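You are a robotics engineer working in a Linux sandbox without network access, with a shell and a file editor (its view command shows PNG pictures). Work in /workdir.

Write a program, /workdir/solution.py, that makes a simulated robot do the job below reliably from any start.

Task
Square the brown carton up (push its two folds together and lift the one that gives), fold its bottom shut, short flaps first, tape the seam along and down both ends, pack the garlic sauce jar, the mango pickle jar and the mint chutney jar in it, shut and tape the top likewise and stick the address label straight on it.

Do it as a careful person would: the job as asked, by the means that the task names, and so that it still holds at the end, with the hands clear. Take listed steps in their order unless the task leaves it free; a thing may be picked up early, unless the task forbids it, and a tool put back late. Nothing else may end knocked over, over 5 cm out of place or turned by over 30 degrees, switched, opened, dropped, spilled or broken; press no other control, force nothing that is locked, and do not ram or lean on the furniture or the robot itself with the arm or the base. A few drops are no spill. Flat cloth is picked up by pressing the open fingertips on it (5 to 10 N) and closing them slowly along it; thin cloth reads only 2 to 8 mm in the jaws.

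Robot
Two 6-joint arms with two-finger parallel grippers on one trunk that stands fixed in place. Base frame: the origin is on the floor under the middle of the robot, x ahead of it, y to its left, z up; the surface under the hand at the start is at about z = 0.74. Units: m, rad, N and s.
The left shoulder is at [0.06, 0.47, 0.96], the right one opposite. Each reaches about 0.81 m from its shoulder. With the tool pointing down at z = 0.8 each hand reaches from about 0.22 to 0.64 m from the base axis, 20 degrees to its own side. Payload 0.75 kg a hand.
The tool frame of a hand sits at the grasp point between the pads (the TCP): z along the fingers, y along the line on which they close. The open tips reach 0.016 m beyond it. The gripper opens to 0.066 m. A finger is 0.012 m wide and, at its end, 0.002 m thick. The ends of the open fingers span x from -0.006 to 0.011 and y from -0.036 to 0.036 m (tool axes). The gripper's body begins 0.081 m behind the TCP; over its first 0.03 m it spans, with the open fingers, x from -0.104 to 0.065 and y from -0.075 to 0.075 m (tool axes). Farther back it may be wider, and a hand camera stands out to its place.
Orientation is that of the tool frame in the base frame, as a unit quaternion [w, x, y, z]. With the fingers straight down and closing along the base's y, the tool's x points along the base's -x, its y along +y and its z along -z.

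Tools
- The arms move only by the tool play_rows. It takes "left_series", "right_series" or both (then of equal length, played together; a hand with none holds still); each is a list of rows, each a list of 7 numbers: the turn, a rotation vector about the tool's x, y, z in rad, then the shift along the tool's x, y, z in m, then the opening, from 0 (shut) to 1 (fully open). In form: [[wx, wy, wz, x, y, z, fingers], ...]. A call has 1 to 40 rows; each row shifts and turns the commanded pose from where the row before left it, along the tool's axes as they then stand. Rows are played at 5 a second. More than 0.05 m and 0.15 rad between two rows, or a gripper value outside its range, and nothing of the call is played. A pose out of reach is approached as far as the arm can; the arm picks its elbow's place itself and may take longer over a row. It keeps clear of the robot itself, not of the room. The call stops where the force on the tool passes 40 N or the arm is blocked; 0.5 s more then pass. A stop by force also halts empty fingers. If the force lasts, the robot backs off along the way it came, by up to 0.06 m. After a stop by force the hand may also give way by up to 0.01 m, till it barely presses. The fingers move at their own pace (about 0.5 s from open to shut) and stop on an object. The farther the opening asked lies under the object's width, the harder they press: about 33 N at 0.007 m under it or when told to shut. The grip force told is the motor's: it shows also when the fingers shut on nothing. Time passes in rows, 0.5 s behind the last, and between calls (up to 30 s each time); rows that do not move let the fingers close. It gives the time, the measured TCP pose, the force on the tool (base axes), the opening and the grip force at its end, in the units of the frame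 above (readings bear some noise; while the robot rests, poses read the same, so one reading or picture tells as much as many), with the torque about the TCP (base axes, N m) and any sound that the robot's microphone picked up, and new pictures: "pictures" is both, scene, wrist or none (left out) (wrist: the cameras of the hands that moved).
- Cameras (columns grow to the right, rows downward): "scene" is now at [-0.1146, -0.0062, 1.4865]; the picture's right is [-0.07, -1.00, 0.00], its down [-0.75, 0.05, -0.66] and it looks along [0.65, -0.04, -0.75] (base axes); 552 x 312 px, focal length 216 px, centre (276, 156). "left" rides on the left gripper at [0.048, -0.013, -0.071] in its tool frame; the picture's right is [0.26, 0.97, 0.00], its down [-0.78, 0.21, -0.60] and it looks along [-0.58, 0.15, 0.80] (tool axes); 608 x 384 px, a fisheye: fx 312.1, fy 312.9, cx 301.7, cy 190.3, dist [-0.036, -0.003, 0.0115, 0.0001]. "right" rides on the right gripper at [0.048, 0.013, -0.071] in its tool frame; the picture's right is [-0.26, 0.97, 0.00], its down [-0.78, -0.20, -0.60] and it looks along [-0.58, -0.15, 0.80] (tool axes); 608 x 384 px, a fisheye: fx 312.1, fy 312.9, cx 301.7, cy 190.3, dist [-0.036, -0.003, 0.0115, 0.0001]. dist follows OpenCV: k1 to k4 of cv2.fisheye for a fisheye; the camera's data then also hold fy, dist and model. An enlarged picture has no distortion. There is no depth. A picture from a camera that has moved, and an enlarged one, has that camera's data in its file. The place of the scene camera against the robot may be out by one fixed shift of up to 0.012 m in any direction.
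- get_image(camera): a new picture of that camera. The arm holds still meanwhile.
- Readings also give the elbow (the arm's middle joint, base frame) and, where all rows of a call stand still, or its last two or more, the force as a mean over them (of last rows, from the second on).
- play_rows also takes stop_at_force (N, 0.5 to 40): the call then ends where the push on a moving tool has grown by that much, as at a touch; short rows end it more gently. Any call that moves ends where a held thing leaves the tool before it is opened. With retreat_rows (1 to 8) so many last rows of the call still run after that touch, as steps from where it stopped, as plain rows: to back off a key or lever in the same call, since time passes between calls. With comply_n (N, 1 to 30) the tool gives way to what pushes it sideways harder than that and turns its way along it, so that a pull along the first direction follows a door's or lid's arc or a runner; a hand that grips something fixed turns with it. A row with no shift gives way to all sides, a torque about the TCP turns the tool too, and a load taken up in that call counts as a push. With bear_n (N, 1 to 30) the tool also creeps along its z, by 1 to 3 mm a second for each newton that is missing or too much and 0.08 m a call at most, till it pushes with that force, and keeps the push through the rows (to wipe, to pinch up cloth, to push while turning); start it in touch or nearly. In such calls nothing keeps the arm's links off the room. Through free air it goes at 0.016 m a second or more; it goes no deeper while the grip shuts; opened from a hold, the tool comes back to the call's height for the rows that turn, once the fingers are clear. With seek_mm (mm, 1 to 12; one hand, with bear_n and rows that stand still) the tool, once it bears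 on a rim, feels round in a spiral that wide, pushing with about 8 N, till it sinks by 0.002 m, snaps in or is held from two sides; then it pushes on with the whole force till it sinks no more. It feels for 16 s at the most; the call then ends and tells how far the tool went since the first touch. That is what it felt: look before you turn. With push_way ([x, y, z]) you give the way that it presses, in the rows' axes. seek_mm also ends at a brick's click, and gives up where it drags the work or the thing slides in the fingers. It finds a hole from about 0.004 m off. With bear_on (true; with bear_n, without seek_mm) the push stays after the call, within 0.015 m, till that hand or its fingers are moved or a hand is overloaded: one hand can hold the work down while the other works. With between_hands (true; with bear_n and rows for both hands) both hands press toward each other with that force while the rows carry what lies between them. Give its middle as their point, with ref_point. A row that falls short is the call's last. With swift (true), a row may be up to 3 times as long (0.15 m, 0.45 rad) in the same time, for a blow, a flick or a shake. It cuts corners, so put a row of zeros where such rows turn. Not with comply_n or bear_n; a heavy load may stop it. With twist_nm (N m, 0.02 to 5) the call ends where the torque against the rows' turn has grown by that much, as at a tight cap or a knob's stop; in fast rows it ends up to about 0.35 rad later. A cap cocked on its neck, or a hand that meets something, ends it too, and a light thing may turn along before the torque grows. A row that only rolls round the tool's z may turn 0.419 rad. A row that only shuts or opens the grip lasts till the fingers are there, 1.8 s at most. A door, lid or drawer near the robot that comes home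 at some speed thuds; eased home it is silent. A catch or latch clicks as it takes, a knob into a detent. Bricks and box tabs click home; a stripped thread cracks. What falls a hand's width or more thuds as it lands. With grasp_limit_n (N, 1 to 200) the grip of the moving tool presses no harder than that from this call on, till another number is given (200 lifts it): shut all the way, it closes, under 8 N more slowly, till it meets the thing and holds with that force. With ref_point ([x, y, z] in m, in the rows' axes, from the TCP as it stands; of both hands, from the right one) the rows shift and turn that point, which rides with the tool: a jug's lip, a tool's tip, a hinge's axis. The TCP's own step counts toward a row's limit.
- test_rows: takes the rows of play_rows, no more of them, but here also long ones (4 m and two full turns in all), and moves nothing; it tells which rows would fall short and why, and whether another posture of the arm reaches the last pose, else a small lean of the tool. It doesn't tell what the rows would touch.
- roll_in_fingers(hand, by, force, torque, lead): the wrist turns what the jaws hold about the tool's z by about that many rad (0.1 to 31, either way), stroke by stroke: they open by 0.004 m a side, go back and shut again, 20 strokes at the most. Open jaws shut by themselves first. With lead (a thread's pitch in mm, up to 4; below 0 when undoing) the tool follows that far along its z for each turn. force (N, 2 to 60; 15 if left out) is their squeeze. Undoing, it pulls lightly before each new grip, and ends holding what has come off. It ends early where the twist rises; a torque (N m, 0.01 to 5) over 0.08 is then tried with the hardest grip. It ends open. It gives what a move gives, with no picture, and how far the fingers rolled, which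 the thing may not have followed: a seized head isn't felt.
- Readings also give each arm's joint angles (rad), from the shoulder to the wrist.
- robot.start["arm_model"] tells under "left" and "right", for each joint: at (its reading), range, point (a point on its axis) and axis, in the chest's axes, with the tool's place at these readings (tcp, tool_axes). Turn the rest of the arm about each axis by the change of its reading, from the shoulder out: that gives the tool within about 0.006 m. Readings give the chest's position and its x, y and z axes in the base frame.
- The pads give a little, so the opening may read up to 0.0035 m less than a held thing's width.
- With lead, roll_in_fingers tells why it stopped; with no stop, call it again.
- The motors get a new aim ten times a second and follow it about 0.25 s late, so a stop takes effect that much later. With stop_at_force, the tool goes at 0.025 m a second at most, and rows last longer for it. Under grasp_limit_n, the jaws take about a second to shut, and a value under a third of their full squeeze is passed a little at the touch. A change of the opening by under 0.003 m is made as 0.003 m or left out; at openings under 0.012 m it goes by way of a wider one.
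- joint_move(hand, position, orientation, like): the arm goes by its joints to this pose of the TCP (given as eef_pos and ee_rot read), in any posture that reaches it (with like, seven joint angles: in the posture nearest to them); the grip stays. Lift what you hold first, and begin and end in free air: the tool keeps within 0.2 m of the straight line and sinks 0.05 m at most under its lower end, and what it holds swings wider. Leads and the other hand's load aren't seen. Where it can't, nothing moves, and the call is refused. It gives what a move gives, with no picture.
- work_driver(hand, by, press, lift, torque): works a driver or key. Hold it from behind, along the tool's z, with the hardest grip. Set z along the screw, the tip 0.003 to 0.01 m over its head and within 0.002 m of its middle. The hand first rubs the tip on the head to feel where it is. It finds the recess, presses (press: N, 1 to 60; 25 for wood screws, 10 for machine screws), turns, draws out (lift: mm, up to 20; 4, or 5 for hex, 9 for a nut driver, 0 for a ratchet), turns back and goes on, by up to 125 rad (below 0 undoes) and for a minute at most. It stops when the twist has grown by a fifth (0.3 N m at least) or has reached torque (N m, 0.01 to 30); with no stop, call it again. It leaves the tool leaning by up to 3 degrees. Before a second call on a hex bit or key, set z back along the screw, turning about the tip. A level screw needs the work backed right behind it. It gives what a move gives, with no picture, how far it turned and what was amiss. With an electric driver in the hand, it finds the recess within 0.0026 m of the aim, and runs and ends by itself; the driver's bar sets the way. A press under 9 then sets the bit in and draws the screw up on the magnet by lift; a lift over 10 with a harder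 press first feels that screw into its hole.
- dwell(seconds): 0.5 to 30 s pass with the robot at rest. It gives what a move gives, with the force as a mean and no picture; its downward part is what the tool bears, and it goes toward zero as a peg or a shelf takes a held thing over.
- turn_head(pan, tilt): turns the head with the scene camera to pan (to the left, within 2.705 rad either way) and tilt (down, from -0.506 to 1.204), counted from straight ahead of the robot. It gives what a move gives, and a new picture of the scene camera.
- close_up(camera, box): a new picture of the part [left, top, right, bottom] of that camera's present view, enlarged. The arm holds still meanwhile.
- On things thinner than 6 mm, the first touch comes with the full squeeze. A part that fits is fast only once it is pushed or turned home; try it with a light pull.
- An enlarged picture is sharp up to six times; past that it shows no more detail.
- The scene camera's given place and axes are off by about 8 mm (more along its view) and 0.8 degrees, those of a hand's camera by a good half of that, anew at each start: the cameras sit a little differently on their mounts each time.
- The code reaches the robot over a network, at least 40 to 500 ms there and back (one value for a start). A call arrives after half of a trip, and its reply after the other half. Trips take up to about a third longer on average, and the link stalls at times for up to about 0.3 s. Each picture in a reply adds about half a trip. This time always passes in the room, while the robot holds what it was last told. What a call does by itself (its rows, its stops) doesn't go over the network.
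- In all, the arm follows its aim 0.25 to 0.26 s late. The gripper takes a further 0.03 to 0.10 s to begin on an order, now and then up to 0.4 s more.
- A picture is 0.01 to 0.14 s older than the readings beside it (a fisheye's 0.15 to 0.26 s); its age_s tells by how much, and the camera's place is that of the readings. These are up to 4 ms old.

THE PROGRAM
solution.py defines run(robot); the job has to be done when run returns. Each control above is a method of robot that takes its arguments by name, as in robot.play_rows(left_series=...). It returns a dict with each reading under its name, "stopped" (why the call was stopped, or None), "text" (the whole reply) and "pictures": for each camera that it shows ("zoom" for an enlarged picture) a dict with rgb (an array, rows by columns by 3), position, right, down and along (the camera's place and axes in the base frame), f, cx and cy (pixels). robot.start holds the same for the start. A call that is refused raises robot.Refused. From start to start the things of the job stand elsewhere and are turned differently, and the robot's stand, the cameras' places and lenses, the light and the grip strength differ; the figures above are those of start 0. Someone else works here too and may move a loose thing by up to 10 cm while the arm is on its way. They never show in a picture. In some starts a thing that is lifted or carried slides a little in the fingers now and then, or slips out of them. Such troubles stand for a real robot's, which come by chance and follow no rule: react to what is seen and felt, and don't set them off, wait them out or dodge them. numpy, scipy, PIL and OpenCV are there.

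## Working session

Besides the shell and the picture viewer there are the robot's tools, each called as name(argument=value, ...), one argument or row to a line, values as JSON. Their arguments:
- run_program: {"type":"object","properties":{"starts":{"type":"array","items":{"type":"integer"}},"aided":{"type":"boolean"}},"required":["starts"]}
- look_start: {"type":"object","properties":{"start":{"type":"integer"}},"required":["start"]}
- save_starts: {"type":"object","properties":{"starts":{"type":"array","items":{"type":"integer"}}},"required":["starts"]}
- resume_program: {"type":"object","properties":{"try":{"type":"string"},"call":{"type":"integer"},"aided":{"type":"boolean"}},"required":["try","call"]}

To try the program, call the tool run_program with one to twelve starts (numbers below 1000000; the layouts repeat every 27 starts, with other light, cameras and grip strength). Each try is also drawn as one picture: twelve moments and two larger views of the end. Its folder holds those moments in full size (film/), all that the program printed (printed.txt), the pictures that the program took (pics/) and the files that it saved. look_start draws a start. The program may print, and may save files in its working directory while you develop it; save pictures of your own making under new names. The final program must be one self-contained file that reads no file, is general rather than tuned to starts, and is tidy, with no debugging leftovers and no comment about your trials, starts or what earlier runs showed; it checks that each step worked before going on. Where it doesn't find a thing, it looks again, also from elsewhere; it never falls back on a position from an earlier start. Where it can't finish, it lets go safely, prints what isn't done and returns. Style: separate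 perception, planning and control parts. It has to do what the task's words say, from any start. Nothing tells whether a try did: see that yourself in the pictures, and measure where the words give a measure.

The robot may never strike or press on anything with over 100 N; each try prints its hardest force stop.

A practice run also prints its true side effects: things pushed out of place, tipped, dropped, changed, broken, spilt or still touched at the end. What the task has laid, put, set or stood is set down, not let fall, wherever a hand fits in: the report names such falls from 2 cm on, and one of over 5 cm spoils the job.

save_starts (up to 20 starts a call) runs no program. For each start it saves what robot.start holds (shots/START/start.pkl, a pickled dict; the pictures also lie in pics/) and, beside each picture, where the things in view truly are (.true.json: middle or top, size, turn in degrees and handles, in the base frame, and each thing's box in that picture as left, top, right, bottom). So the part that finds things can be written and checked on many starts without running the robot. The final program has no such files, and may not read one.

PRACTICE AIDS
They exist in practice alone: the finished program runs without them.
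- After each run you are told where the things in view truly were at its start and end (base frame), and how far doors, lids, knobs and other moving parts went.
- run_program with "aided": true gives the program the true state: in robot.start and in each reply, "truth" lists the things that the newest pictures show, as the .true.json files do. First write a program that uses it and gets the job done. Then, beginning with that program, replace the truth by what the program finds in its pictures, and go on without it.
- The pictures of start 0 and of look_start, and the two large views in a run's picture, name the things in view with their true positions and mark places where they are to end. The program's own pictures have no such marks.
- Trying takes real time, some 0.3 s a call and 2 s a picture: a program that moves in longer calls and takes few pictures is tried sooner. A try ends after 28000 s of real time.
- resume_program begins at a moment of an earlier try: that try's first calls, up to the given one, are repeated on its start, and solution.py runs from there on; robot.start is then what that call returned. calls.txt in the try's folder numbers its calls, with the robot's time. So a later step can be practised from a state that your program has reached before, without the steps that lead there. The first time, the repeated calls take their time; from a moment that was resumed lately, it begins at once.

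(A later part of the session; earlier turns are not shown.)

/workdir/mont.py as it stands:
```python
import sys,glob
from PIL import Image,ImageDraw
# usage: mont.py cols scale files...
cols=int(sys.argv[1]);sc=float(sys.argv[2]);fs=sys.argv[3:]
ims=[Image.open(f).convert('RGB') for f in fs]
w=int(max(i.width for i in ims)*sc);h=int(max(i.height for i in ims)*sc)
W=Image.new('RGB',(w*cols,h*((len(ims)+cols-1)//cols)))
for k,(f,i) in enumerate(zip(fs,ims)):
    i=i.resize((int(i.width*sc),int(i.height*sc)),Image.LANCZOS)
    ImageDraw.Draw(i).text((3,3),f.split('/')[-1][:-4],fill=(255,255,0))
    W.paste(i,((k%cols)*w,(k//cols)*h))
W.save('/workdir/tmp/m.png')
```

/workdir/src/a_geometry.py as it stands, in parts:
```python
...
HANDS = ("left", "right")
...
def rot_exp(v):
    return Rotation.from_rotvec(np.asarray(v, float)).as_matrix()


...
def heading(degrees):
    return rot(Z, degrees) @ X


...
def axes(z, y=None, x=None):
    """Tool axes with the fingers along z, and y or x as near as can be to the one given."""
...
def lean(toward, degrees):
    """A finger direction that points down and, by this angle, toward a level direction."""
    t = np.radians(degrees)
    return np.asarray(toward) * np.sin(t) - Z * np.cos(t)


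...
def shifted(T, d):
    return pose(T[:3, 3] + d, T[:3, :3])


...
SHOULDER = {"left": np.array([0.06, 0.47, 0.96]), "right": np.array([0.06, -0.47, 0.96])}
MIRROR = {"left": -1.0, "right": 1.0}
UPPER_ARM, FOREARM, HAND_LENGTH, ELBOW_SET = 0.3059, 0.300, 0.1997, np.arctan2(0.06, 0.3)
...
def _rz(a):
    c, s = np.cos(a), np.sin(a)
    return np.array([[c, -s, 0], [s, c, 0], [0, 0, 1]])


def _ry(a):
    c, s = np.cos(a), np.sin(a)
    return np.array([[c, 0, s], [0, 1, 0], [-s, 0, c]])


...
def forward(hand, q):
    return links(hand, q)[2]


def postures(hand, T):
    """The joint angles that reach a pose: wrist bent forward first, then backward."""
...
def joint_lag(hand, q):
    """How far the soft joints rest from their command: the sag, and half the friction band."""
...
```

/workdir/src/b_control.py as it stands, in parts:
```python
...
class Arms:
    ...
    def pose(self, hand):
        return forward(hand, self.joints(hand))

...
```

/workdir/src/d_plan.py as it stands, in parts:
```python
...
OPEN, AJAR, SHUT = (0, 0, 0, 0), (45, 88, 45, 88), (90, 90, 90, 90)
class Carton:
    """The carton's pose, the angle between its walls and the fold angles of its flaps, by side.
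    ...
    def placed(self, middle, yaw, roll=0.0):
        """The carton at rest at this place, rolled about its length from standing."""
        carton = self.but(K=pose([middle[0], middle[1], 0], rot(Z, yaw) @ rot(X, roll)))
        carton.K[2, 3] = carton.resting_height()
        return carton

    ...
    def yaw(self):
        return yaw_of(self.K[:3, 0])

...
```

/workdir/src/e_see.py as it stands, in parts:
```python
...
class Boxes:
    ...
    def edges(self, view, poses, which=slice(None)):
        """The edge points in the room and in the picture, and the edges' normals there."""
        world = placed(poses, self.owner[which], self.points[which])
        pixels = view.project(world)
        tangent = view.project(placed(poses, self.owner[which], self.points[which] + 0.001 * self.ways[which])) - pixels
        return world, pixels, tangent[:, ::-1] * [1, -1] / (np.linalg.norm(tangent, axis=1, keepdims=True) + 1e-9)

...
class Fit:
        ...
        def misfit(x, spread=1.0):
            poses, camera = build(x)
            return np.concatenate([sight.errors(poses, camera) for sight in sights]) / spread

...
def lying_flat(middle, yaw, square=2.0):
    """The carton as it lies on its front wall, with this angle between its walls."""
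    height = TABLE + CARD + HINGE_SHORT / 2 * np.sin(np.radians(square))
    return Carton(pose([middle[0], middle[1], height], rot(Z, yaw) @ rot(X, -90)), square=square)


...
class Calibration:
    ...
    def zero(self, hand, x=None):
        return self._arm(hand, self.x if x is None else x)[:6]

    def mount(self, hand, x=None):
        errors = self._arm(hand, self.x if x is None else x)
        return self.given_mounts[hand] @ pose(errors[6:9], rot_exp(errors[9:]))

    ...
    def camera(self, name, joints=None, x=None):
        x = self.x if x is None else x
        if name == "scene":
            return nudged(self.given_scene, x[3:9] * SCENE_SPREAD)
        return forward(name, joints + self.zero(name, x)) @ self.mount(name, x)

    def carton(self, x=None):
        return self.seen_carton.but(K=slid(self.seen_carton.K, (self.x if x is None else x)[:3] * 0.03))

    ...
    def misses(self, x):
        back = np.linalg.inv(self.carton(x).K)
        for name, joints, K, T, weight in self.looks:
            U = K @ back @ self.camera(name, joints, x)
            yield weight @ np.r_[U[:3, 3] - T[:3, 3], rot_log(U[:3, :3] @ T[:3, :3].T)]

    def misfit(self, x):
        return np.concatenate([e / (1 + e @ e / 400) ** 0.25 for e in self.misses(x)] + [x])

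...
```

```bash
cd /workdir
cat > tmp/c2.py <<'E'
import sys;sys.path.insert(0,'/workdir/src')
from e_see import *
import pickle,copy
np.set_printoptions(precision=4,suppress=True,linewidth=190)
for n in map(int,sys.argv[1:]):
    d=pickle.load(open(f'runs/081_start{n}/cal.pkl','rb'));t=d['truth'];cal=pickle.load(open(f'tmp/cal{n}.pkl','rb'))
    tc=t['brown carton'];TK=lying_flat(np.array(tc['centre'])+0.07*heading(tc['yaw']),tc['yaw'])
    ref=copy.deepcopy(cal);ref.seen_carton=TK
    x=least_squares(lambda y:ref.misfit(np.r_[0,0,0,y]),cal.x[3:],method='lm').x;ref.x=np.r_[0,0,0,x]
    print(n,'cost free %.0f anchored %.0f'%((cal.misfit(cal.x)**2).sum(),(ref.misfit(ref.x)**2).sum()),'carton',((cal.carton().K-TK.K)[:2,3]*1e3).round(1),'%.1f'%(cal.carton().yaw()-tc['yaw']))
    out=[]
    for h,P,R in (('left',[0.4,0.05,0.75],axes(-Z,x=Y)),('right',[0.5,-0.25,0.75],axes(-Z,x=Y)),('left',[0.38,0.05,0.95],axes(lean(-Y,50),x=Z)),('right',[0.38,-0.17,0.95],axes(lean(Y,50),x=Z)),('left',[0.38,0.22,0.8],axes(lean(X,20),x=-X)),('left',[0.52,0.25,0.815],axes(lean(X,70),y=Z)),('right',[0.4,-0.45,0.77],axes(lean(X,35),y=Y))):
        P=np.array(P);S0,S1=ref.camera('scene'),cal.camera('scene');r=S1[:3,:3]@S0[:3,:3].T@(P-S0[:3,3]);Pb=S1[:3,3]+r*(P[2]-S1[2,3])/r[2]
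        q=postures(h,pose(Pb,R))[0];T=forward(h,q-cal.zero(h)+ref.zero(h));out.append(((T[:3,3]-P)*1e3).round().astype(int))
    print('   ',*out)
    print('    misses',np.array([np.linalg.norm(e) for e in cal.misses(cal.x)]).round().astype(int),np.array([np.linalg.norm(e) for e in ref.misses(ref.x)]).round().astype(int))
E
python3 tmp/c2.py 102 103 104 105 106 107 108 109 111 112
```

```text
102 cost free 185 anchored 402 carton [ 4.4 -0.9] -0.4
    [ 3 -2 -2] [ 1  1 -1] [ 4 -2 -2] [ 1  1 -1] [ 6 -2 -2] [ 6 -3 -2] [ 0  2 -1]
    misses [0 3 3 2 4 2 3 3 3 4 2 2 4 6 4 2 3] [0 7 4 3 5 5 3 4 3 4 6 5 4 9 3 4 6]
103 cost free 290 anchored 564 carton [-0.4  1.1] -0.6
    [3 1 1] [-1  0  0] [2 1 0] [0 1 0] [5 1 1] [ 5 -1  1] [-4  1  0]
    misses [0 4 4 5 3 5 2 4 1 4 4 3 5 5 6 4 6] [ 0  3  6  4  4  2  2  4  4  6  5  5 10  8 12  4  8]
104 cost free 162 anchored 627 carton [-4.9 -3.4] -0.6
    [1 0 0] [-2 -2  3] [1 0 0] [-2 -1  3] [1 0 0] [1 0 0] [-3 -2  2]
    misses [0 4 4 4 3 4 2 3 1 1 2 2 3 4 4 3 3] [ 1  4  4  4  3  4  2  3  2  8  3  8 10  6  7 10 13]
105 cost free 283 anchored 627 carton [ 1.1 -5.2] -1.0
    [ 4 -1  0] [-1 -1  0] [ 4 -1 -1] [-1  0  1] [ 6 -1 -1] [ 7 -3 -1] [-2  0  0]
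    misses [0 6 3 3 3 3 2 5 4 4 4 3 5 4 6 5 5] [ 0  4  9  5  7  7  7  3 11  6  7  4  7  4  7  4  6]
106 cost free 252 anchored 549 carton [1.6 4.7] 0.5
    [-1  2  1] [ 1  2 -1] [-2  2  1] [ 1  2 -2] [-2  2  1] [-2  2  1] [ 1  2 -1]
    misses [0 2 4 3 2 3 2 3 2 5 5 6 6 2 4 5 5] [ 0  2  5  3  3  2  3  4  3  8 12  6  7  7  5  7  8]
107 cost free 357 anchored 363 carton [0.6 0.3] -0.0
    [0 0 0] [0 0 0] [0 0 0] [0 0 0] [1 0 0] [1 0 0] [0 0 0]
    misses [1 4 4 3 3 2 2 2 4 4 3 9 8 6 4 2 7] [1 4 4 3 3 2 2 3 3 4 3 9 8 6 4 2 7]
108 cost free 221 anchored 283 carton [0.3 2.4] 0.5
    [-2  0  0] [1 1 0] [-1  0  0] [ 1  0 -1] [-2  0  0] [-2  1  0] [1 0 0]
    misses [0 3 3 4 3 4 2 4 4 5 3 1 5 3 4 4 2] [0 4 4 4 5 4 4 4 5 4 6 2 5 2 3 3 4]
109 cost free 252 anchored 668 carton [-5.9 -0.3] -0.1
    [-1  1  0] [-2 -1  2] [-1  1  1] [-2 -1  3] [-2  0  0] [-2  2  0] [-3 -2  2]
    misses [0 3 5 5 4 3 4 2 3 2 4 2 3 7 5 4 3] [ 0  5  7  4  4  3  5  3  5  6 14  8  9 10  5  4  5]
111 cost free 218 anchored 789 carton [4.5 3.8] 0.9
    [-2 -1  0] [ 3  3 -1] [-2  0  0] [ 2  1 -2] [-3 -1  0] [-3  0  0] [ 5  2 -1]
    misses [0 3 2 2 2 1 5 2 3 3 5 4 4 2 7 5 3] [ 0  5  3  4  3  3  5  5  6  8  5  9 12  8 16  8  5]
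112 cost free 175 anchored 346 carton [-3.3  0.4] -0.4
    [1 1 1] [-1 -1  1] [1 1 1] [-1  0  1] [2 1 1] [2 1 1] [-3  0  1]
    misses [0 2 3 3 3 2 3 1 2 3 4 4 3 3 5 4 4] [1 2 3 1 4 3 3 2 1 5 9 6 4 3 9 5 6]
```

```bash
cd /workdir && cat > tmp/c3.py <<'E'
import sys;sys.path.insert(0,'/workdir/src')
from e_see import *
import a_geometry as G
import pickle,copy
np.set_printoptions(precision=4,suppress=True,linewidth=190)
def fk(hand,q,sh,ln,tilt):
    m=MIRROR[hand];waist=rot_exp([tilt[0],tilt[1],0])@G._rz(m*q[0])
    elbow=SHOULDER[hand]+sh+waist@G._ry(q[1]+ELBOW_SET)[:,2]*(UPPER_ARM+ln[0]);fore=waist@G._ry(q[1]+q[2]);wrist=elbow+fore[:,2]*(FOREARM+ln[1])
    R=fore@G._rz(m*q[3])@G._ry(q[4])@G._rz(m*q[5]);return pose(wrist+R[:,2]*HAND_LENGTH,R)
for n in map(int,sys.argv[1:]):
    d=pickle.load(open(f'runs/081_start{n}/cal.pkl','rb'));t=d['truth'];cal=pickle.load(open(f'tmp/cal{n}.pkl','rb'))
    tc=t['brown carton'];TK=lying_flat(np.array(tc['centre'])+0.07*heading(tc['yaw']),tc['yaw'])
    def run(name,anch,S):
        ref=copy.deepcopy(cal)
        if anch:ref.seen_carton=TK
        def mis(y):
            x=y[:33]*np.r_[([0.01,0.01,0.17] if anch else [1,1,1]),np.ones(30)];e=y[33:].reshape(2,-1)*S
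            def cam(name,j,x):
                if name=='scene':return cal.camera(name,j,x)
                k=e[HANDS.index(name)];q=j+cal.zero(name,x);q=q+k[7]*joint_lag(name,q)[0]
                return fk(name,q,k[:3],k[3:5],k[5:7])@cal.mount(name,x)
            ref.camera=cam
            return np.concatenate([e/(1+e@e/400)**0.25 for e in ref.misses(x)]+[y])
        r=least_squares(mis,np.r_[cal.x*np.r_[np.ones(3)*(not anch),np.ones(30)],np.zeros(16)],method='lm');e=r.x[33:].reshape(2,-1)*S
        print('  ',name,'%.0f'%(2*r.cost),*[(k[S>0]*1e3).round(1) for k in e])
    print(n,'free %.0f'%(cal.misfit(cal.x)**2).sum(),((cal.carton().K-TK.K)[:2,3]*1e3).round(1))
    run('anch',1,np.zeros(8));run('anch+shoulder',1,np.array([.005]*3+[0]*5));run('anch+len',1,np.array([0]*3+[.003]*2+[0]*3));run('anch+tilt',1,np.array([0]*5+[.01]*2+[0]));run('anch+sag',1,np.array([0]*7+[.3]))
E
python3 tmp/c3.py 102 104 109 111
```

```text
102 free 185 [ 4.4 -0.9]
   anch 282 [] []
   anch+shoulder 158 [-5.8 -0.9 -3.1] [-2.9 -1.1 -1.6]
   anch+len 230 [-1.5 -0.1] [-2.5 -1.1]
   anch+tilt 252 [10.4  9.1] [-1.9  3.8]
   anch+sag 274 [-67.7] [133.7]
104 free 162 [-4.9 -3.4]
   anch 376 [] []
   anch+shoulder 158 [ 1.1  1.8 -0.1] [7.8 0.  0.4]
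   anch+len 251 [-0.3 -0.4] [1.9 2.7]
   anch+tilt 346 [7.1 0.3] [ 4.6 -3.1]
   anch+sag 229 [61.2] [-578.8]
109 free 252 [-5.9 -0.3]
   anch 453 [] []
   anch+shoulder 224 [ 3.8 -2.7  0. ] [5.4 1.4 0.3]
   anch+len 319 [1.1 1.1] [2.7 2.3]
   anch+tilt 404 [ 1.9 -7.3] [ 1.5 -5.6]
   anch+sag 377 [-237.3] [-329.2]
111 free 218 [4.5 3.8]
   anch 423 [] []
   anch+shoulder 205 [2.2 1.4 0.6] [-8.3  0.8 -1.5]
   anch+len 284 [-0.1  0.7] [-3.1 -2.2]
   anch+tilt 378 [-6.  -3.1] [5.  3.8]
   anch+sag 370 [0.8] [307.4]
```

```bash
cd /workdir && cat > tmp/c4.py <<'E'
import sys;sys.path.insert(0,'/workdir/src')
from e_see import *
import pickle,copy
np.set_printoptions(precision=4,suppress=True,linewidth=190)
for n in map(int,sys.argv[1:]):
    d=pickle.load(open(f'runs/081_start{n}/cal.pkl','rb'));t=d['truth'];cal=pickle.load(open(f'tmp/cal{n}.pkl','rb'))
    tc=t['brown carton'];TK=lying_flat(np.array(tc['centre'])+0.07*heading(tc['yaw']),tc['yaw'])
    def run(anch,S):
        ref=copy.deepcopy(cal)
        if anch:ref.seen_carton=TK
        k0=np.r_[([0.01,0.01,0.17] if anch else [1,1,1]),np.ones(30)]
        def mis(y):
            e=y[33:].reshape(2,3)*S
            ref.camera=lambda name,j,x:cal.camera(name,j,x) if name=='scene' else shifted(cal.camera(name,j,x),e[HANDS.index(name)])
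            return np.concatenate([e/(1+e@e/400)**0.25 for e in ref.misses(y[:33]*k0)]+[y])
        r=least_squares(mis,np.r_[cal.x*np.r_[np.ones(3)*(not anch),np.ones(30)],np.zeros(6)],method='lm');return r.x[:33]*k0,r.x[33:].reshape(2,3)*S,2*r.cost
    xr,er,cr=run(1,0.004);print(n,'ref %.0f'%cr,(er*1e3).round(1).ravel())
    for S in (0,0.004):
        x,e,c=run(0,S);out=[]
        for h,P,R in (('left',[0.4,0.05,0.75],axes(-Z,x=Y)),('right',[0.5,-0.25,0.75],axes(-Z,x=Y)),('left',[0.38,0.05,0.95],axes(lean(-Y,50),x=Z)),('right',[0.38,-0.17,0.95],axes(lean(Y,50),x=Z)),('left',[0.38,0.22,0.8],axes(lean(X,20),x=-X)),('left',[0.52,0.25,0.815],axes(lean(X,70),y=Z)),('right',[0.4,-0.45,0.77],axes(lean(X,35),y=Y))):
            i=HANDS.index(h);P=np.array(P);S0,S1=cal.camera('scene',None,xr),cal.camera('scene',None,x);r=S1[:3,:3]@S0[:3,:3].T@(P-S0[:3,3]);Pb=S1[:3,3]+r*(P[2]-S1[2,3])/r[2]
            q=postures(h,pose(Pb-e[i],R))[0];T=forward(h,q-cal.zero(h,x)+cal.zero(h,xr));out.append(((T[:3,3]+er[i]-P)*1e3).round().astype(int))
        print('   %.0f'%c,*out)
E
python3 tmp/c4.py 102 103 104 105 106 107 109 111
```

```text
102 ref 159 [-5.2 -0.6 -3.  -3.1 -0.8 -1.6]
   185 [ 0 -1 -1] [0 0 0] [ 0  0 -2] [-1 -1  0] [ 0  0 -2] [ 0 -1 -1] [0 0 0]
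   156 [0 0 0] [0 0 0] [0 0 0] [0 0 0] [0 0 0] [0 0 0] [0 0 0]
103 ref 184 [-1.   1.8  0.   3.3 -5.5 -2.1]
   290 [0 2 0] [1 0 0] [0 2 1] [-1 -1  0] [1 1 1] [1 1 0] [ 2 -1  0]
   180 [0 0 0] [0 0 0] [0 0 0] [0 0 0] [0 0 0] [0 0 0] [0 0 0]
104 ref 160 [ 1.2  1.8 -0.1  7.6  0.2  0.4]
   162 [0 0 0] [0 0 0] [1 0 0] [0 0 0] [1 0 0] [1 0 0] [0 0 0]
   157 [0 0 0] [0 0 0] [0 0 0] [0 0 0] [0 0 0] [0 0 0] [0 0 0]
105 ref 250 [-6.3  2.1 -0.8  2.8 -0.1 -2.7]
   283 [0 0 0] [0 0 1] [0 0 0] [-1 -1  0] [1 0 0] [1 0 0] [ 1 -1 -1]
   246 [0 0 0] [0 0 0] [0 0 0] [0 0 0] [0 0 0] [0 0 0] [0 0 0]
106 ref 210 [ 2.2 -0.6  1.3 -4.  -2.5 -2.7]
   252 [0 1 1] [0 0 0] [0 1 1] [-1 -1  0] [0 1 1] [0 1 1] [ 0  0 -1]
   208 [0 0 0] [0 0 0] [0 0 0] [0 0 0] [0 0 0] [0 0 0] [0 0 0]
107 ref 286 [-2.9 -1.6  1.3 -0.6  0.3  2.9]
   357 [0 0 0] [ 0 -1  0] [0 0 0] [1 0 0] [-1  0  1] [-1  0  0] [-1  0  1]
   286 [0 0 0] [0 0 0] [0 0 0] [0 0 0] [0 0 0] [0 0 0] [0 0 0]
109 ref 225 [ 3.7 -2.7  0.   5.4  1.4  0.3]
   252 [ 0 -1  0] [0 0 0] [ 0 -1  0] [0 1 0] [-1 -1  0] [-1 -1  0] [-1  1  0]
   222 [0 0 0] [0 0 0] [0 0 0] [0 0 0] [0 0 0] [0 0 0] [0 0 0]
111 ref 207 [ 1.6  0.9  0.5 -7.9  0.4 -1.5]
   218 [0 0 0] [0 0 0] [0 0 0] [0 0 0] [0 0 0] [0 0 0] [0 0 0]
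   203 [0 0 0] [0 0 0] [0 0 0] [0 0 0] [0 0 0] [0 0 0] [0 0 0]
```

```bash
cd /workdir && ls runs/073_start0/pics | head -40; cat runs/073_start0/printed.txt | head -60; python3 mont.py 3 0.8 $(ls runs/073_start0/pics/*zoom*.png | head -9)
```

```text
379_zoom.json
379_zoom.png
392_zoom.json
392_zoom.png
398_zoom.json
398_zoom.png
412_zoom.json
412_zoom.png
427_zoom.json
427_zoom.png
442_zoom.json
442_zoom.png
carry [((10, 0, 1, 0.0), 1.0)]
pinched 0.0024 sq=87.6 bb=90.1 lb=89.8 rb=89.8 C[0.478, -0.158, 0.792] y-75 t90 l e[-5  2  0] F[ 1 -1  1] r e[ 1  1 -1] F[2 6 9]
down sq=87.6 bb=90.1 lb=89.8 rb=89.8 C[0.45, -0.059, 0.792] y-89 t90 l e[-4  2  0] F[2 0 0] r e[0 0 0] F[ 3  4 10]
carton moved by [-2. -3. -2.] yaw -1.0 turn 1.0
    sq=87.6  C[0.45, -0.059, 0.792] y-89 t90
shorts [(None, 0.49), (None, 0.49)]
carton moved by [1. 0. 2.] yaw -0.2 turn 0.3
    sq=87.6 bb=90 lb=89.7 lt=46.4 rb=89.7 rt=45.3 C[0.45, -0.059, 0.792] y-89 t90
hooks [((1, 33), 0.09), ((-1, 33), 0.09)]
1 sq=87.6 bb=90 lb=89.7 lt=55.2 rb=89.7 rt=56.8 C[0.45, -0.059, 0.792] y-89 t90 l e[ 0 -2  3] F[ 2 -3  6] r e[2 1 1] F[5 1 7]
2 sq=87.6 fb=90.1 lb=89.7 lt=90.7 rb=89.7 rt=104.5 C[0.45, -0.059, 0.792] y-89 t90 l e[ 0 -4  9] F[ 2 -5  7] r e[3 1 6] F[ 4 -1 10]
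3 sq=87.6 bb=90 bt=9.6 ft=6.8 lb=89.7 lt=94.4 rb=89.7 rt=99.7 C[0.451, -0.059, 0.792] y-89 t90 l e[-2 -3  6] F[-8  9  3] r e[4 2 8] F[17  6 -1]
4 sq=87.6 bb=90 bt=15.8 ft=12.8 lb=89.7 lt=93.4 rb=89.7 rt=98.1 C[0.45, -0.065, 0.792] y-90 t90 l e[-11  -7   9] F[-16   9  11] r e[13 -2 11] F[22  7 -4]
5 sq=87.6 bb=90 bt=34.3 ft=30.5 lb=89.7 lt=94.1 rb=89.7 rt=95.1 C[0.448, -0.076, 0.792] y-97 t90 l e[-18 -11  11] F[-19   5  12] r e[16 -4 13] F[17  3 -2]
{'left': 0.01345214855957556, 'right': 0.016711587668282325}
insist sq=87.6 bb=90 bt=49 ft=38.3 lb=89.7 lt=94.2 rb=89.7 rt=97.2 C[0.445, -0.088, 0.792] y-108 t90 l e[-8 -8 11] F[ 4 -6  0] r e[17 -5 12] F[19  2  0]
carton moved by [-3. -5. -0.] yaw -19.2 turn 19.2
    sq=87.6 bt=19 fb=90 ft=14.5 lb=89.7 lt=86.9 rb=89.7 rt=87.4 C[0.444, -0.088, 0.792] y-108 t90
longs [((1, 35, 15), 0.97), ((1, 35, 15), 0.97)]
down sq=87.7 bb=90 bt=90 fb=90 ft=87.9 lb=89.7 lt=89.7 rt=89.7 C[0.444, -0.089, 0.792] y-109 t90 l e[ 3 -2  7] F[ 0 -2  8] r e[ 5  3 10] F[5 4 9]
carton moved by [ 0. -0. -0.] yaw -0.3 turn 0.9
    sq=87.7 bt=44.2 ft=42.8 rt=88.3 C[0.444, -0.089, 0.792] y-109 t90
saved folded t 689.5
carry [((8, -60, 1, 0.08), 0.74)]
pinched 0.0024 sq=87.7 bb=90 bt=44.2 fb=90 ft=44.8 lb=89.7 lt=88.3 rb=89.7 rt=88.3 C[0.444, -0.089, 0.792] y-109 t90 l e[ 0 -1  0] F[-13   8   5] r e[-3 -1 -2] F[4 2 1]
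down sq=87.7 bb=90 bt=44.1 fb=90 ft=44.7 lb=89.7 lt=88.3 rb=89.7 rt=88.3 C[0.439, -0.086, 0.792] y-43 t90 l e[0 1 0] F[-4 17  4] r e[-3 -1 -2] F[3 1 1]
carton moved by [-8. -1. -1.] yaw -2.8 turn 2.9
    sq=87.7 bb=90 bt=44.1 ft=42.8 lt=88.2 rt=88.3 C[0.439, -0.086, 0.792] y-43 t90
saved shifted t 718.5
```

View /workdir/tmp/m.png

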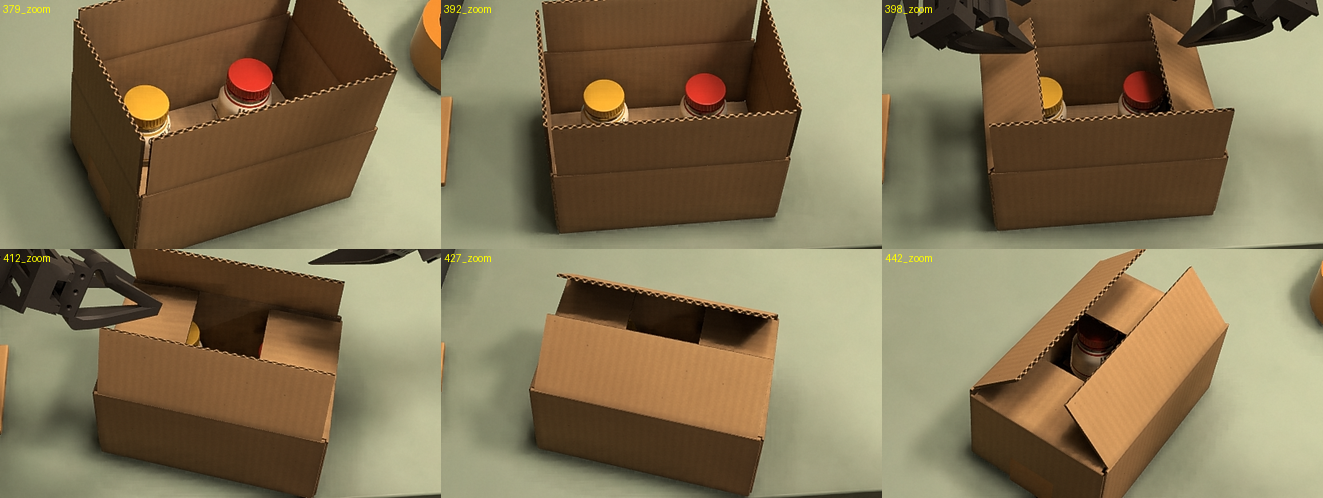

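```bash
cd /workdir && cat tmp/lay.py; python3 tmp/lay.py; python3 -c "
import pickle;print({k:round(float(v),3) for k,v in (pickle.load(open('tmp/edges.pkl','rb')).items() if isinstance(pickle.load(open('tmp/edges.pkl','rb')),dict) else enumerate(pickle.load(open('tmp/edges.pkl','rb'))))})"; ls shots | wc -l; nproc
```

```text
import sys
sys.path.insert(0,'/workdir')
from dev import *
E=pickle.load(open('/workdir/tmp/edges.pkl','rb'));print(type(E), E if not isinstance(E,dict) else list(E.items())[:2])
for n in range(27):
    t=truth_of(n)
    f=lambda k:('%5.2f %5.2f %4d'%(*t[k]['centre'][:2],t[k]['yaw']) if k in t else '       -        ')
    card=[k for k in t if 'card' in k or 'leaflet' in k or 'sheet' in k]
    print('%2d'%n,'C',f('brown carton'),'| B',f('preserves board'),'| F',f('label feeder'),'| G',f('red tape gun'),'| L',f(card[0]) if card else '-')
print({k:v.get('size') for k,v in truth_of(0).items() if 'carton' not in k})
<class 'dict'> [(0, array([ 0.2598, -0.001 ])), (1, array([0.2715, 0.0117]))]
 0 C  0.44 -0.07  -69 | B  0.42  0.27  -90 | F  0.59  0.22 -101 | G        -         | L -
 1 C  0.47 -0.11  -97 | B  0.40  0.17 -115 | F  0.62  0.17 -105 | G        -         | L -
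 2 C  0.50 -0.12  -84 | B  0.43  0.20   80 | F  0.65  0.13  -68 | G        -         | L -
 3 C  0.49 -0.06  -97 | B  0.33  0.34  -81 | F  0.52  0.28  -69 | G        -         | L -
 4 C  0.44 -0.12  -83 | B  0.33  0.15   88 | F  0.49  0.22  -82 | G        -         | L -
 5 C  0.46 -0.09  -88 | B  0.40  0.22 -101 | F  0.56  0.16  -84 | G        -         | L -
 6 C  0.40 -0.10  -76 | B  0.37  0.25  -75 | F  0.56  0.22  -80 | G        -         | L -
 7 C  0.46  0.01 -129 | B  0.35  0.29  -56 | F  0.55  0.29  -59 | G        -         | L -
 8 C  0.45 -0.02  -78 | B  0.33  0.25   76 | F  0.54  0.33 -123 | G        -         | L -
 9 C  0.46 -0.10 -114 | B  0.34  0.27  -67 | F  0.53  0.21  -93 | G        -         | L -
10 C  0.44 -0.09  -77 | B  0.33  0.31  -93 | F  0.54  0.17 -104 | G        -         | L -
11 C  0.44 -0.06  -65 | B  0.35  0.31 -102 | F  0.56  0.25 -111 | G        -         | L -
12 C  0.40 -0.12  -99 | B  0.35  0.16   95 | F  0.57  0.21  -77 | G        -         | L -
13 C  0.46 -0.12 -102 | B  0.41  0.31   71 | F  0.59  0.19  -87 | G        -         | L -
14 C  0.46 -0.11  -76 | B  0.41  0.27   65 | F  0.60  0.13  -94 | G        -         | L -
15 C  0.43  0.02  -96 | B  0.32  0.28  -96 | F  0.50  0.28  -89 | G        -         | L -
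16 C  0.43 -0.05 -112 | B  0.34  0.30  137 | F        -         | G        -         | L -
17 C  0.47 -0.10  -62 | B  0.40  0.24 -101 | F  0.60  0.16  -80 | G        -         | L -
18 C  0.46 -0.13 -109 | B  0.40  0.10 -176 | F  0.63  0.19  -96 | G        -         | L -
19 C  0.52 -0.03  -96 | B  0.33  0.26  -98 | F  0.52  0.26  -86 | G        -         | L -
20 C        -         | B  0.44  0.22   77 | F  0.63  0.24  -62 | G        -         | L -
21 C  0.41 -0.12  -65 | B  0.38  0.25  -88 | F  0.56  0.17 -104 | G        -         | L -
22 C  0.45 -0.10  -82 | B  0.38  0.16   76 | F  0.56  0.26 -114 | G        -         | L -
23 C  0.40 -0.09  -63 | B  0.37  0.21  107 | F  0.55  0.27 -103 | G        -         | L -
24 C  0.43 -0.08  -69 | B  0.32  0.24  -98 | F  0.56  0.23 -108 | G        -         | L -
25 C  0.44 -0.07  -93 | B  0.39  0.23  -52 | F        -         | G        -         | L -
26 C  0.42 -0.14 -125 | B  0.36  0.14  -64 | F  0.57  0.20 -124 | G        -         | L -
{'garlic sauce jar': [0.048, 0.048, 0.066], 'mango pickle jar': [0.048, 0.048, 0.066], 'mint chutney jar': [0.048, 0.048, 0.066], 'address label': [0.062, 0.1, 0.0], 'preserves board': [0.23, 0.11, 0.009], 'label feeder': [0.12, 0.118, 0.075]}
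27
2Traceback (most recent call last):
  File "<string>", line 2, in <module>
    import pickle;print({k:round(float(v),3) for k,v in (pickle.load(open('tmp/edges.pkl','rb')).items() if isinstance(pickle.load(open('tmp/edges.pkl','rb')),dict) else enumerate(pickle.load(open('tmp/edges.pkl','rb'))))})
                                 ~~~~~^^^
TypeError: only length-1 arrays can be converted to Python scalars
```

```bash
cd /workdir && ls runs | grep -v start0$ | tr '\n' ' '; ls runs/081_start102 runs/081_start102/pics | head -50; python3 - <<'E'
import pickle,numpy as np
print({k:round(float(v[0]),3) for k,v in pickle.load(open('tmp/edges.pkl','rb')).items()})
d=pickle.load(open('runs/081_start102/cal.pkl','rb'))
for k,t in d['truth'].items():
    if 'brown carton ' not in k:print(k,{a:b for a,b in t.items() if a not in('name',)})
E
```

```text
014_start1 018_start1 018_start2 033_start3 044_start12 044_start3 081_start101 081_start102 081_start103 081_start104 081_start105 081_start106 081_start107 081_start108 081_start109 081_start110 081_start111 081_start112 runs/081_start102:
cal.pkl
calls.txt
film
film.png
pics
printed.txt
solution.py

runs/081_start102/pics:
000_left.json
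000_left.png
000_right.json
000_right.png
000_scene.json
000_scene.png
005_scene.json
005_scene.png
006_zoom.json
006_zoom.png
007_zoom.json
007_zoom.png
008_zoom.json
008_zoom.png
009_zoom.json
009_zoom.png
010_zoom.json
010_zoom.png
011_zoom.json
011_zoom.png
015_left.json
015_left.png
019_left.json
019_left.png
023_left.json
023_left.png
026_left.json
026_left.png
031_left.json
031_left.png
035_left.json
035_left.png
039_left.json
039_left.png
043_left.json
043_left.png
049_right.json
049_right.png
053_right.json
053_right.png
{0: 0.26, 1: 0.271, 2: 0.333, 3: 0.214, 4: 0.212, 5: 0.197, 6: 0.225, 7: 0.21, 8: 0.23, 9: 0.224, 10: 0.213, 11: 0.225, 12: 0.224, 13: 0.283, 14: 0.28, 15: 0.196, 16: 0.22, 17: 0.262, 18: 0.282, 19: 0.218, 20: 0.259, 21: 0.233, 22: 0.221, 23: 0.214, 24: 0.236, 25: 0.284, 26: 0.222}
brown carton {'centre': [0.412, -0.126, 0.742], 'size': [0.21, 0.101, 0.004], 'yaw': -65.0, 'tilt': 0, 'foot_top_z': [0.74, 0.743]}
garlic sauce jar {'centre': [0.378, 0.329, 0.782], 'size': [0.048, 0.048, 0.066], 'yaw': -88.0, 'tilt': 0, 'foot_top_z': [0.749, 0.815]}
mango pickle jar {'centre': [0.381, 0.25, 0.782], 'size': [0.048, 0.048, 0.066], 'yaw': -88.0, 'tilt': 0, 'foot_top_z': [0.749, 0.815]}
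mint chutney jar {'centre': [0.383, 0.17, 0.782], 'size': [0.048, 0.048, 0.066], 'yaw': -88.0, 'tilt': 0, 'foot_top_z': [0.749, 0.815]}
address label {'centre': [0.529, 0.181, 0.815], 'size': [0.062, 0.1, 0.0], 'yaw': -104.0, 'tilt': 0, 'foot_top_z': [0.814, 0.816]}
preserves board {'centre': [0.381, 0.25, 0.744], 'size': [0.23, 0.11, 0.009], 'yaw': -88.0, 'tilt': 0, 'foot_top_z': [0.74, 0.749]}
label feeder {'centre': [0.561, 0.173, 0.777], 'size': [0.12, 0.118, 0.075], 'yaw': -104.0, 'tilt': 0, 'foot_top_z': [0.74, 0.815]}
red napkin {'centre': [0.578, 0.426, 0.755], 'corners': [[0.487, 0.371, 0.741], [0.609, 0.314, 0.742], [0.642, 0.502, 0.757], [0.486, 0.502, 0.741]], 'top_z': 0.797, 'own_corners': [[0.609, 0.46, 0.741], [0.659, 0.41, 0.741], [0.622, 0.348, 0.741], [0.486, 0.502, 0.741]], 'lies_open': 0.32}
striped tea towel {'centre': [-0.034, 0.63, 0.987], 'corners': [[-0.179, 0.639, 1.101], [-0.18, 0.62, 1.091], [0.107, 0.623, 0.929], [0.112, 0.64, 0.949]], 'top_z': 1.11, 'own_corners': [[0.107, 0.637, 0.862], [-0.168, 0.643, 0.861], [-0.168, 0.621, 0.87], [0.106, 0.625, 0.869]], 'lies_open': 0.06}
red tape gun {'centre': [0.426, -0.475, 0.769], 'size': [0.307, 0.125, 0.058], 'yaw': 0.0, 'tilt': 0, 'foot_top_z': [0.74, 0.798], 'handles': [[0.332, -0.492, 0.769]]}
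carton leaflet {'centre': [0.733, -0.148, 0.873], 'size': [0.42, 0.193, 0.265], 'yaw': -90.0, 'tilt': 0, 'foot_top_z': [0.74, 1.005]}
```

```bash
cd /workdir && python3 - <<'E'
import pickle,numpy as np,cv2
ims=[]
for n in (102,103,104,107,111,112):
    d=pickle.load(open(f'runs/081_start{n}/cal.pkl','rb'));ims.append(np.asarray(d['over']['rgb']))
cv2.imwrite('tmp/m.png',np.vstack([np.hstack(ims[i:i+2]) for i in (0,2,4)])[...,::-1])
E
```

```text
(no output)
```

View /workdir/tmp/m.png

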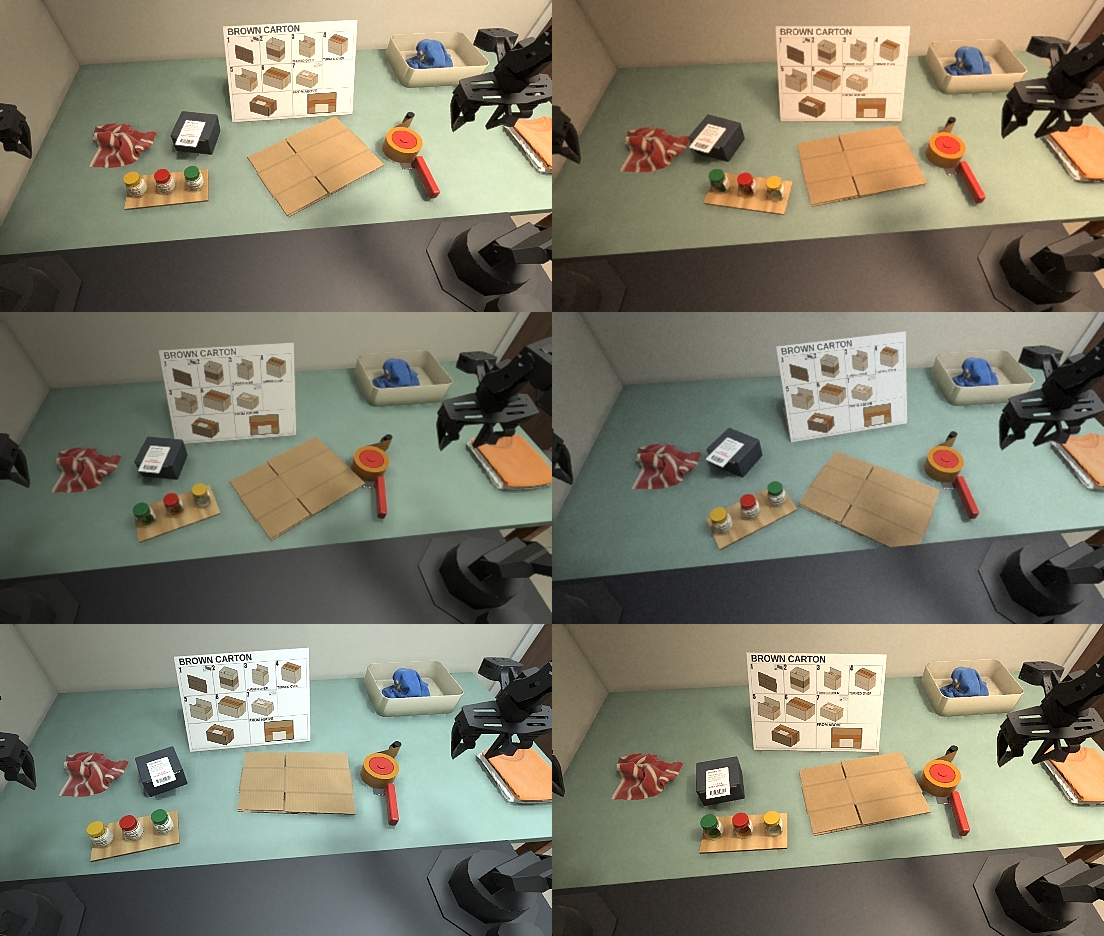

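```bash
cd /workdir && cat > tmp/map1.py <<'E'
import sys,time;sys.path.insert(0,'/workdir/src')
from d_plan import *
def m(f,c):
    try:
        a,b=f(c,[]);return min(a.merit,b.merit),a.merit<b.merit
    except Trouble:return -9,0
lower={'inv':OPEN,'up':SHUT}[sys.argv[1]]
t0=time.time()
for yaw in (-110,-100,-90,-80,-70,-60):
    print('yaw',yaw)
    for x in (0.34,0.38,0.42,0.46):
        row=''
        for y in (-0.02,-0.05,-0.08,-0.11,-0.14,-0.17):
            c=Carton(np.eye(4),lower).placed((x,y),yaw)
            r=[m(plan_shorts,c),m(plan_hooks,c)]
            row+=' | '+' '.join('  -  ' if v<-1 else '%4.1f%s'%(v+o,'RL'[int(l)]) for (v,l),o in zip(r,(0,0.33)))
        print('  %.2f'%x,row)
print(time.time()-t0)
E
python3 tmp/map1.py inv > tmp/o1.txt & python3 tmp/map1.py up > tmp/o2.txt; wait; cat tmp/o1.txt tmp/o2.txt
```

```text
yaw -110
  0.34  |  0.5R  0.4R |  0.5R  0.4R |  0.5L  0.4R |  0.5L  0.4R |   -    0.4L |   -    0.4R
  0.38  |  0.5L  0.4L |  0.5R  0.4R |  0.5R  0.4L |   -    0.4R |   -    0.4R |   -    0.4R
  0.42  |  0.5R  0.4L |  0.3L  0.4L |   -    0.4L |   -    0.4L |   -    0.4L |   -     -  
  0.46  |   -    0.4R |   -    0.4L |   -    0.4R |   -    0.4R |   -     -   |   -     -  
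yaw -100
  0.34  |  0.5L  0.4R |  0.5L  0.4L |  0.5R  0.4R |  0.5L  0.4L |   -    0.4R |   -    0.4R
  0.38  |  0.5R  0.4R |  0.5R  0.4R |  0.5R  0.4L |  0.0L  0.4L |   -    0.4R |   -    0.4R
  0.42  |  0.5L  0.4R |  0.5L  0.4L |   -    0.4R |   -    0.4R |   -    0.4R |   -    0.4R
  0.46  |  0.5L  0.4L |   -    0.4L |   -    0.4L |   -    0.4R |   -    0.4L |   -    0.3L
yaw -90
  0.34  |  0.5L  0.4L |  0.5L  0.4R |  0.5L  0.4L |  0.5L  0.4L |  0.5L  0.4R |   -    0.4L
  0.38  |  0.5R  0.4R |  0.5L  0.4R |  0.5R  0.4R |  0.5L  0.4L |   -    0.4L |   -    0.4L
  0.42  |  0.5R  0.4L |  0.5L  0.4L |  0.5L  0.4L |   -    0.4L |   -    0.4L |   -    0.4L
  0.46  |  0.5L  0.4R |  0.5L  0.4R |   -    0.4L |   -    0.4R |   -    0.4L |   -    0.4L
yaw -80
  0.34  |  0.5L  0.3L |  0.5R  0.2L |  0.5R  0.1L |  0.5R  0.2L |  0.5R  0.2L |   -    0.2L
  0.38  |  0.5R  0.2L |  0.5L  0.2L |  0.5L  0.1L |  0.5L  0.2L |   -    0.2L |   -    0.2L
  0.42  |  0.5R  0.4R |  0.5R  0.4R |  0.5L  0.4L |   -    0.3L |   -    0.2L |   -    0.3L
  0.46  |  0.5R   -   |  0.5L   -   |   -    0.4R |   -    0.4L |   -    0.4L |   -    0.4L
yaw -70
  0.34  |  0.5R  0.1L |  0.4L  0.1L |   -    0.2L |   -    0.1L |   -    0.2L |   -    0.2L
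  0.38  |  0.5L  0.1L |  0.5R  0.3L |  0.5L  0.2L |   -    0.2L |   -    0.2L |   -    0.2L
  0.42  |  0.5R   -   |  0.5L   -   |  0.5R  0.2L |  0.4L  0.2L |   -    0.2L |   -    0.4L
  0.46  |  0.5R   -   |  0.5L   -   |  0.4L   -   |   -     -   |   -     -   |   -     -  
yaw -60
  0.34  |  0.0L  0.1L |   -    0.2L |   -    0.4L |   -    0.4L |   -    0.4L |   -    0.4L
  0.38  |   -     -   |  0.2L   -   |  0.2L  0.1R |  0.3L  0.2L |  0.2L  0.3L |   -    0.4L
  0.42  |   -     -   |   -     -   |  0.4L   -   |  0.4L   -   |   -     -   |   -     -  
  0.46  |   -     -   |   -     -   |   -     -   |   -     -   |   -     -   |   -     -  
15.040812969207764
yaw -110
  0.34  |  0.5R  0.4R |  0.5R  0.4L |  0.5R  0.4R |  0.5L  0.4R |   -    0.4L |   -    0.4R
  0.38  |  0.5R  0.4R |  0.5L  0.4L |  0.5R  0.4R |   -    0.4R |   -    0.4R |   -    0.4R
  0.42  |  0.5R  0.4L |  0.5L  0.4L |   -    0.4R |   -    0.4L |   -    0.4L |   -     -  
  0.46  |  0.5R  0.4L |   -    0.4R |   -    0.4R |   -    0.4R |   -     -   |   -     -  
yaw -100
  0.34  |  0.5R  0.4R |  0.5L  0.4L |  0.5R  0.4R |  0.5L  0.4R |  0.5R  0.4R |   -    0.4R
  0.38  |  0.5L  0.4L |  0.5L  0.4L |  0.5L  0.4R |  0.5L  0.4R |   -    0.4R |   -    0.4R
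  0.42  |  0.5L  0.4L |  0.5L  0.4L |  0.5R  0.4L |   -    0.4L |   -    0.4L |   -    0.4L
  0.46  |  0.5L  0.4R |  0.5L  0.4L |   -    0.4L |   -    0.4R |   -    0.4R |   -    0.4L
yaw -90
  0.34  |  0.5R  0.4L |  0.5L  0.4R |  0.5L  0.4R |  0.5R  0.4L |  0.5L  0.4L |   -    0.4R
  0.38  |  0.5R  0.4L |  0.5R  0.4R |  0.5R  0.4R |  0.5R  0.4R |  0.2L  0.4L |   -    0.4L
  0.42  |  0.5L  0.4R |  0.5L  0.4R |  0.5L  0.4R |  0.3L  0.4L |   -    0.4L |   -    0.4L
  0.46  |  0.5R  0.4L |  0.5R  0.4R |  0.1L  0.4L |   -    0.4L |   -    0.4R |   -    0.4R
yaw -80
  0.34  |  0.5L  0.3L |  0.5L  0.2L |  0.5R  0.2L |  0.5L   -   |  0.5L  0.1L |  0.3L  0.1L
  0.38  |  0.5L  0.4L |  0.5L  0.3L |  0.5L  0.1L |  0.5L  0.2L |  0.5L  0.2L |   -    0.1L
  0.42  |  0.5L  0.4R |  0.5R  0.4R |  0.5L  0.4L |  0.5R  0.2L |   -    0.1L |   -    0.2L
  0.46  |  0.5L   -   |  0.5L  0.4L |  0.5R  0.4R |   -    0.4L |   -    0.4L |   -    0.3L
yaw -70
  0.34  |   -    0.3L |   -    0.3L |   -    0.1L |   -    0.2L |   -    0.3L |   -    0.1L
  0.38  |  0.5R  0.4L |   -    0.4R |   -     -   |   -    0.1L |   -    0.1L |   -    0.1L
  0.42  |  0.5R   -   |  0.5R   -   |  0.5R  0.1L |  0.5R  0.1L |   -    0.2L |   -    0.2L
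  0.46  |  0.5R   -   |  0.5R   -   |  0.5L   -   |   -     -   |   -    0.1R |   -    0.2L
yaw -60
  0.34  |  0.3L  0.2L |  0.4L  0.1L |  0.5R  0.1L |  0.4L  0.2L |   -    0.2L |   -    0.2L
  0.38  |  0.4L   -   |  0.5L  0.2L |  0.4L  0.1L |  0.2L  0.1L |  0.2L  0.2L |   -    0.3L
  0.42  |   -     -   |  0.5L   -   |  0.3L   -   |  0.2L   -   |   -    0.2L |   -    0.2L
  0.46  |   -     -   |   -     -   |   -     -   |   -     -   |   -     -   |   -     -  
15.12413501739502
```

```bash
cd /workdir && python3 - <<'E'
import pickle,numpy as np,cv2
ims=[]
d=pickle.load(open(f'runs/081_start104/cal.pkl','rb'))
for k in('jars','label','gun','leaflet'):ims.append(np.asarray(d[k]['rgb']))
import glob
f=sorted(glob.glob('runs/075_start0/pics/*right*.png'));print(f,glob.glob('runs/075_start0/*.pkl'))
for p in (f[1],sorted(glob.glob('runs/078_start0/pics/*left*.png'))[1]):ims.append(cv2.resize(cv2.imread(p)[...,::-1],(552,349))[:312])
cv2.imwrite('tmp/m.png',np.vstack([np.hstack(ims[i:i+2]) for i in (0,2,4)])[...,::-1])
E
cat runs/075_start0/solution.py
```

```text
['runs/075_start0/pics/465_right.png', 'runs/075_start0/pics/467_right.png', 'runs/075_start0/pics/469_right.png', 'runs/075_start0/pics/473_right.png', 'runs/075_start0/pics/482_right.png', 'runs/075_start0/pics/486_right.png', 'runs/075_start0/pics/488_right.png', 'runs/075_start0/pics/490_right.png', 'runs/075_start0/pics/492_right.png', 'runs/075_start0/pics/509_right.png'] ['runs/075_start0/g22.pkl', 'runs/075_start0/g3.pkl', 'runs/075_start0/g17.pkl', 'runs/075_start0/sealed.pkl', 'runs/075_start0/g1.pkl', 'runs/075_start0/g21.pkl', 'runs/075_start0/g18.pkl', 'runs/075_start0/g2.pkl', 'runs/075_start0/g13.pkl', 'runs/075_start0/g10.pkl']
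import sys
sys.path.insert(0,'/workdir')
from dev import *
def run(robot):
    b=Dev(robot,'/workdir/runs/073_start0/shifted.pkl');tab=TrueTable(b,b.mem['carton']);j=Job(b,tab);tab.jars={}
    tab.gun=pose([0.486,-0.479,0.767],rot(Z,13))
    note=b.gun_note
    def gn(i,lid,H):
        note(i,lid,H);b.pic('right')
        if not tab.fake:pickle.dump((b.pose('right'),b.truth['red tape gun'],b.gap('right')),open('g%d.pkl'%i,'wb'))
    b.gun_note=gn
    j.tape()
    tails(b,j,tab)
    b.save('sealed',carton=tab.carton)
    t=b.truth['address label'];print(t);P=np.array(t['centre']);d=heading(t['yaw']+90)
    T=campose('left',P-0.16*d+[0,0.08,0.06],P);j.go(left=postures('left',T)[0]);wzoom(b,'left',P,0.08)
    T=campose('left',P-0.05*d+[0,0.0,0.2],P);j.go(left=postures('left',T)[0]);wzoom(b,'left',P,0.09)
```

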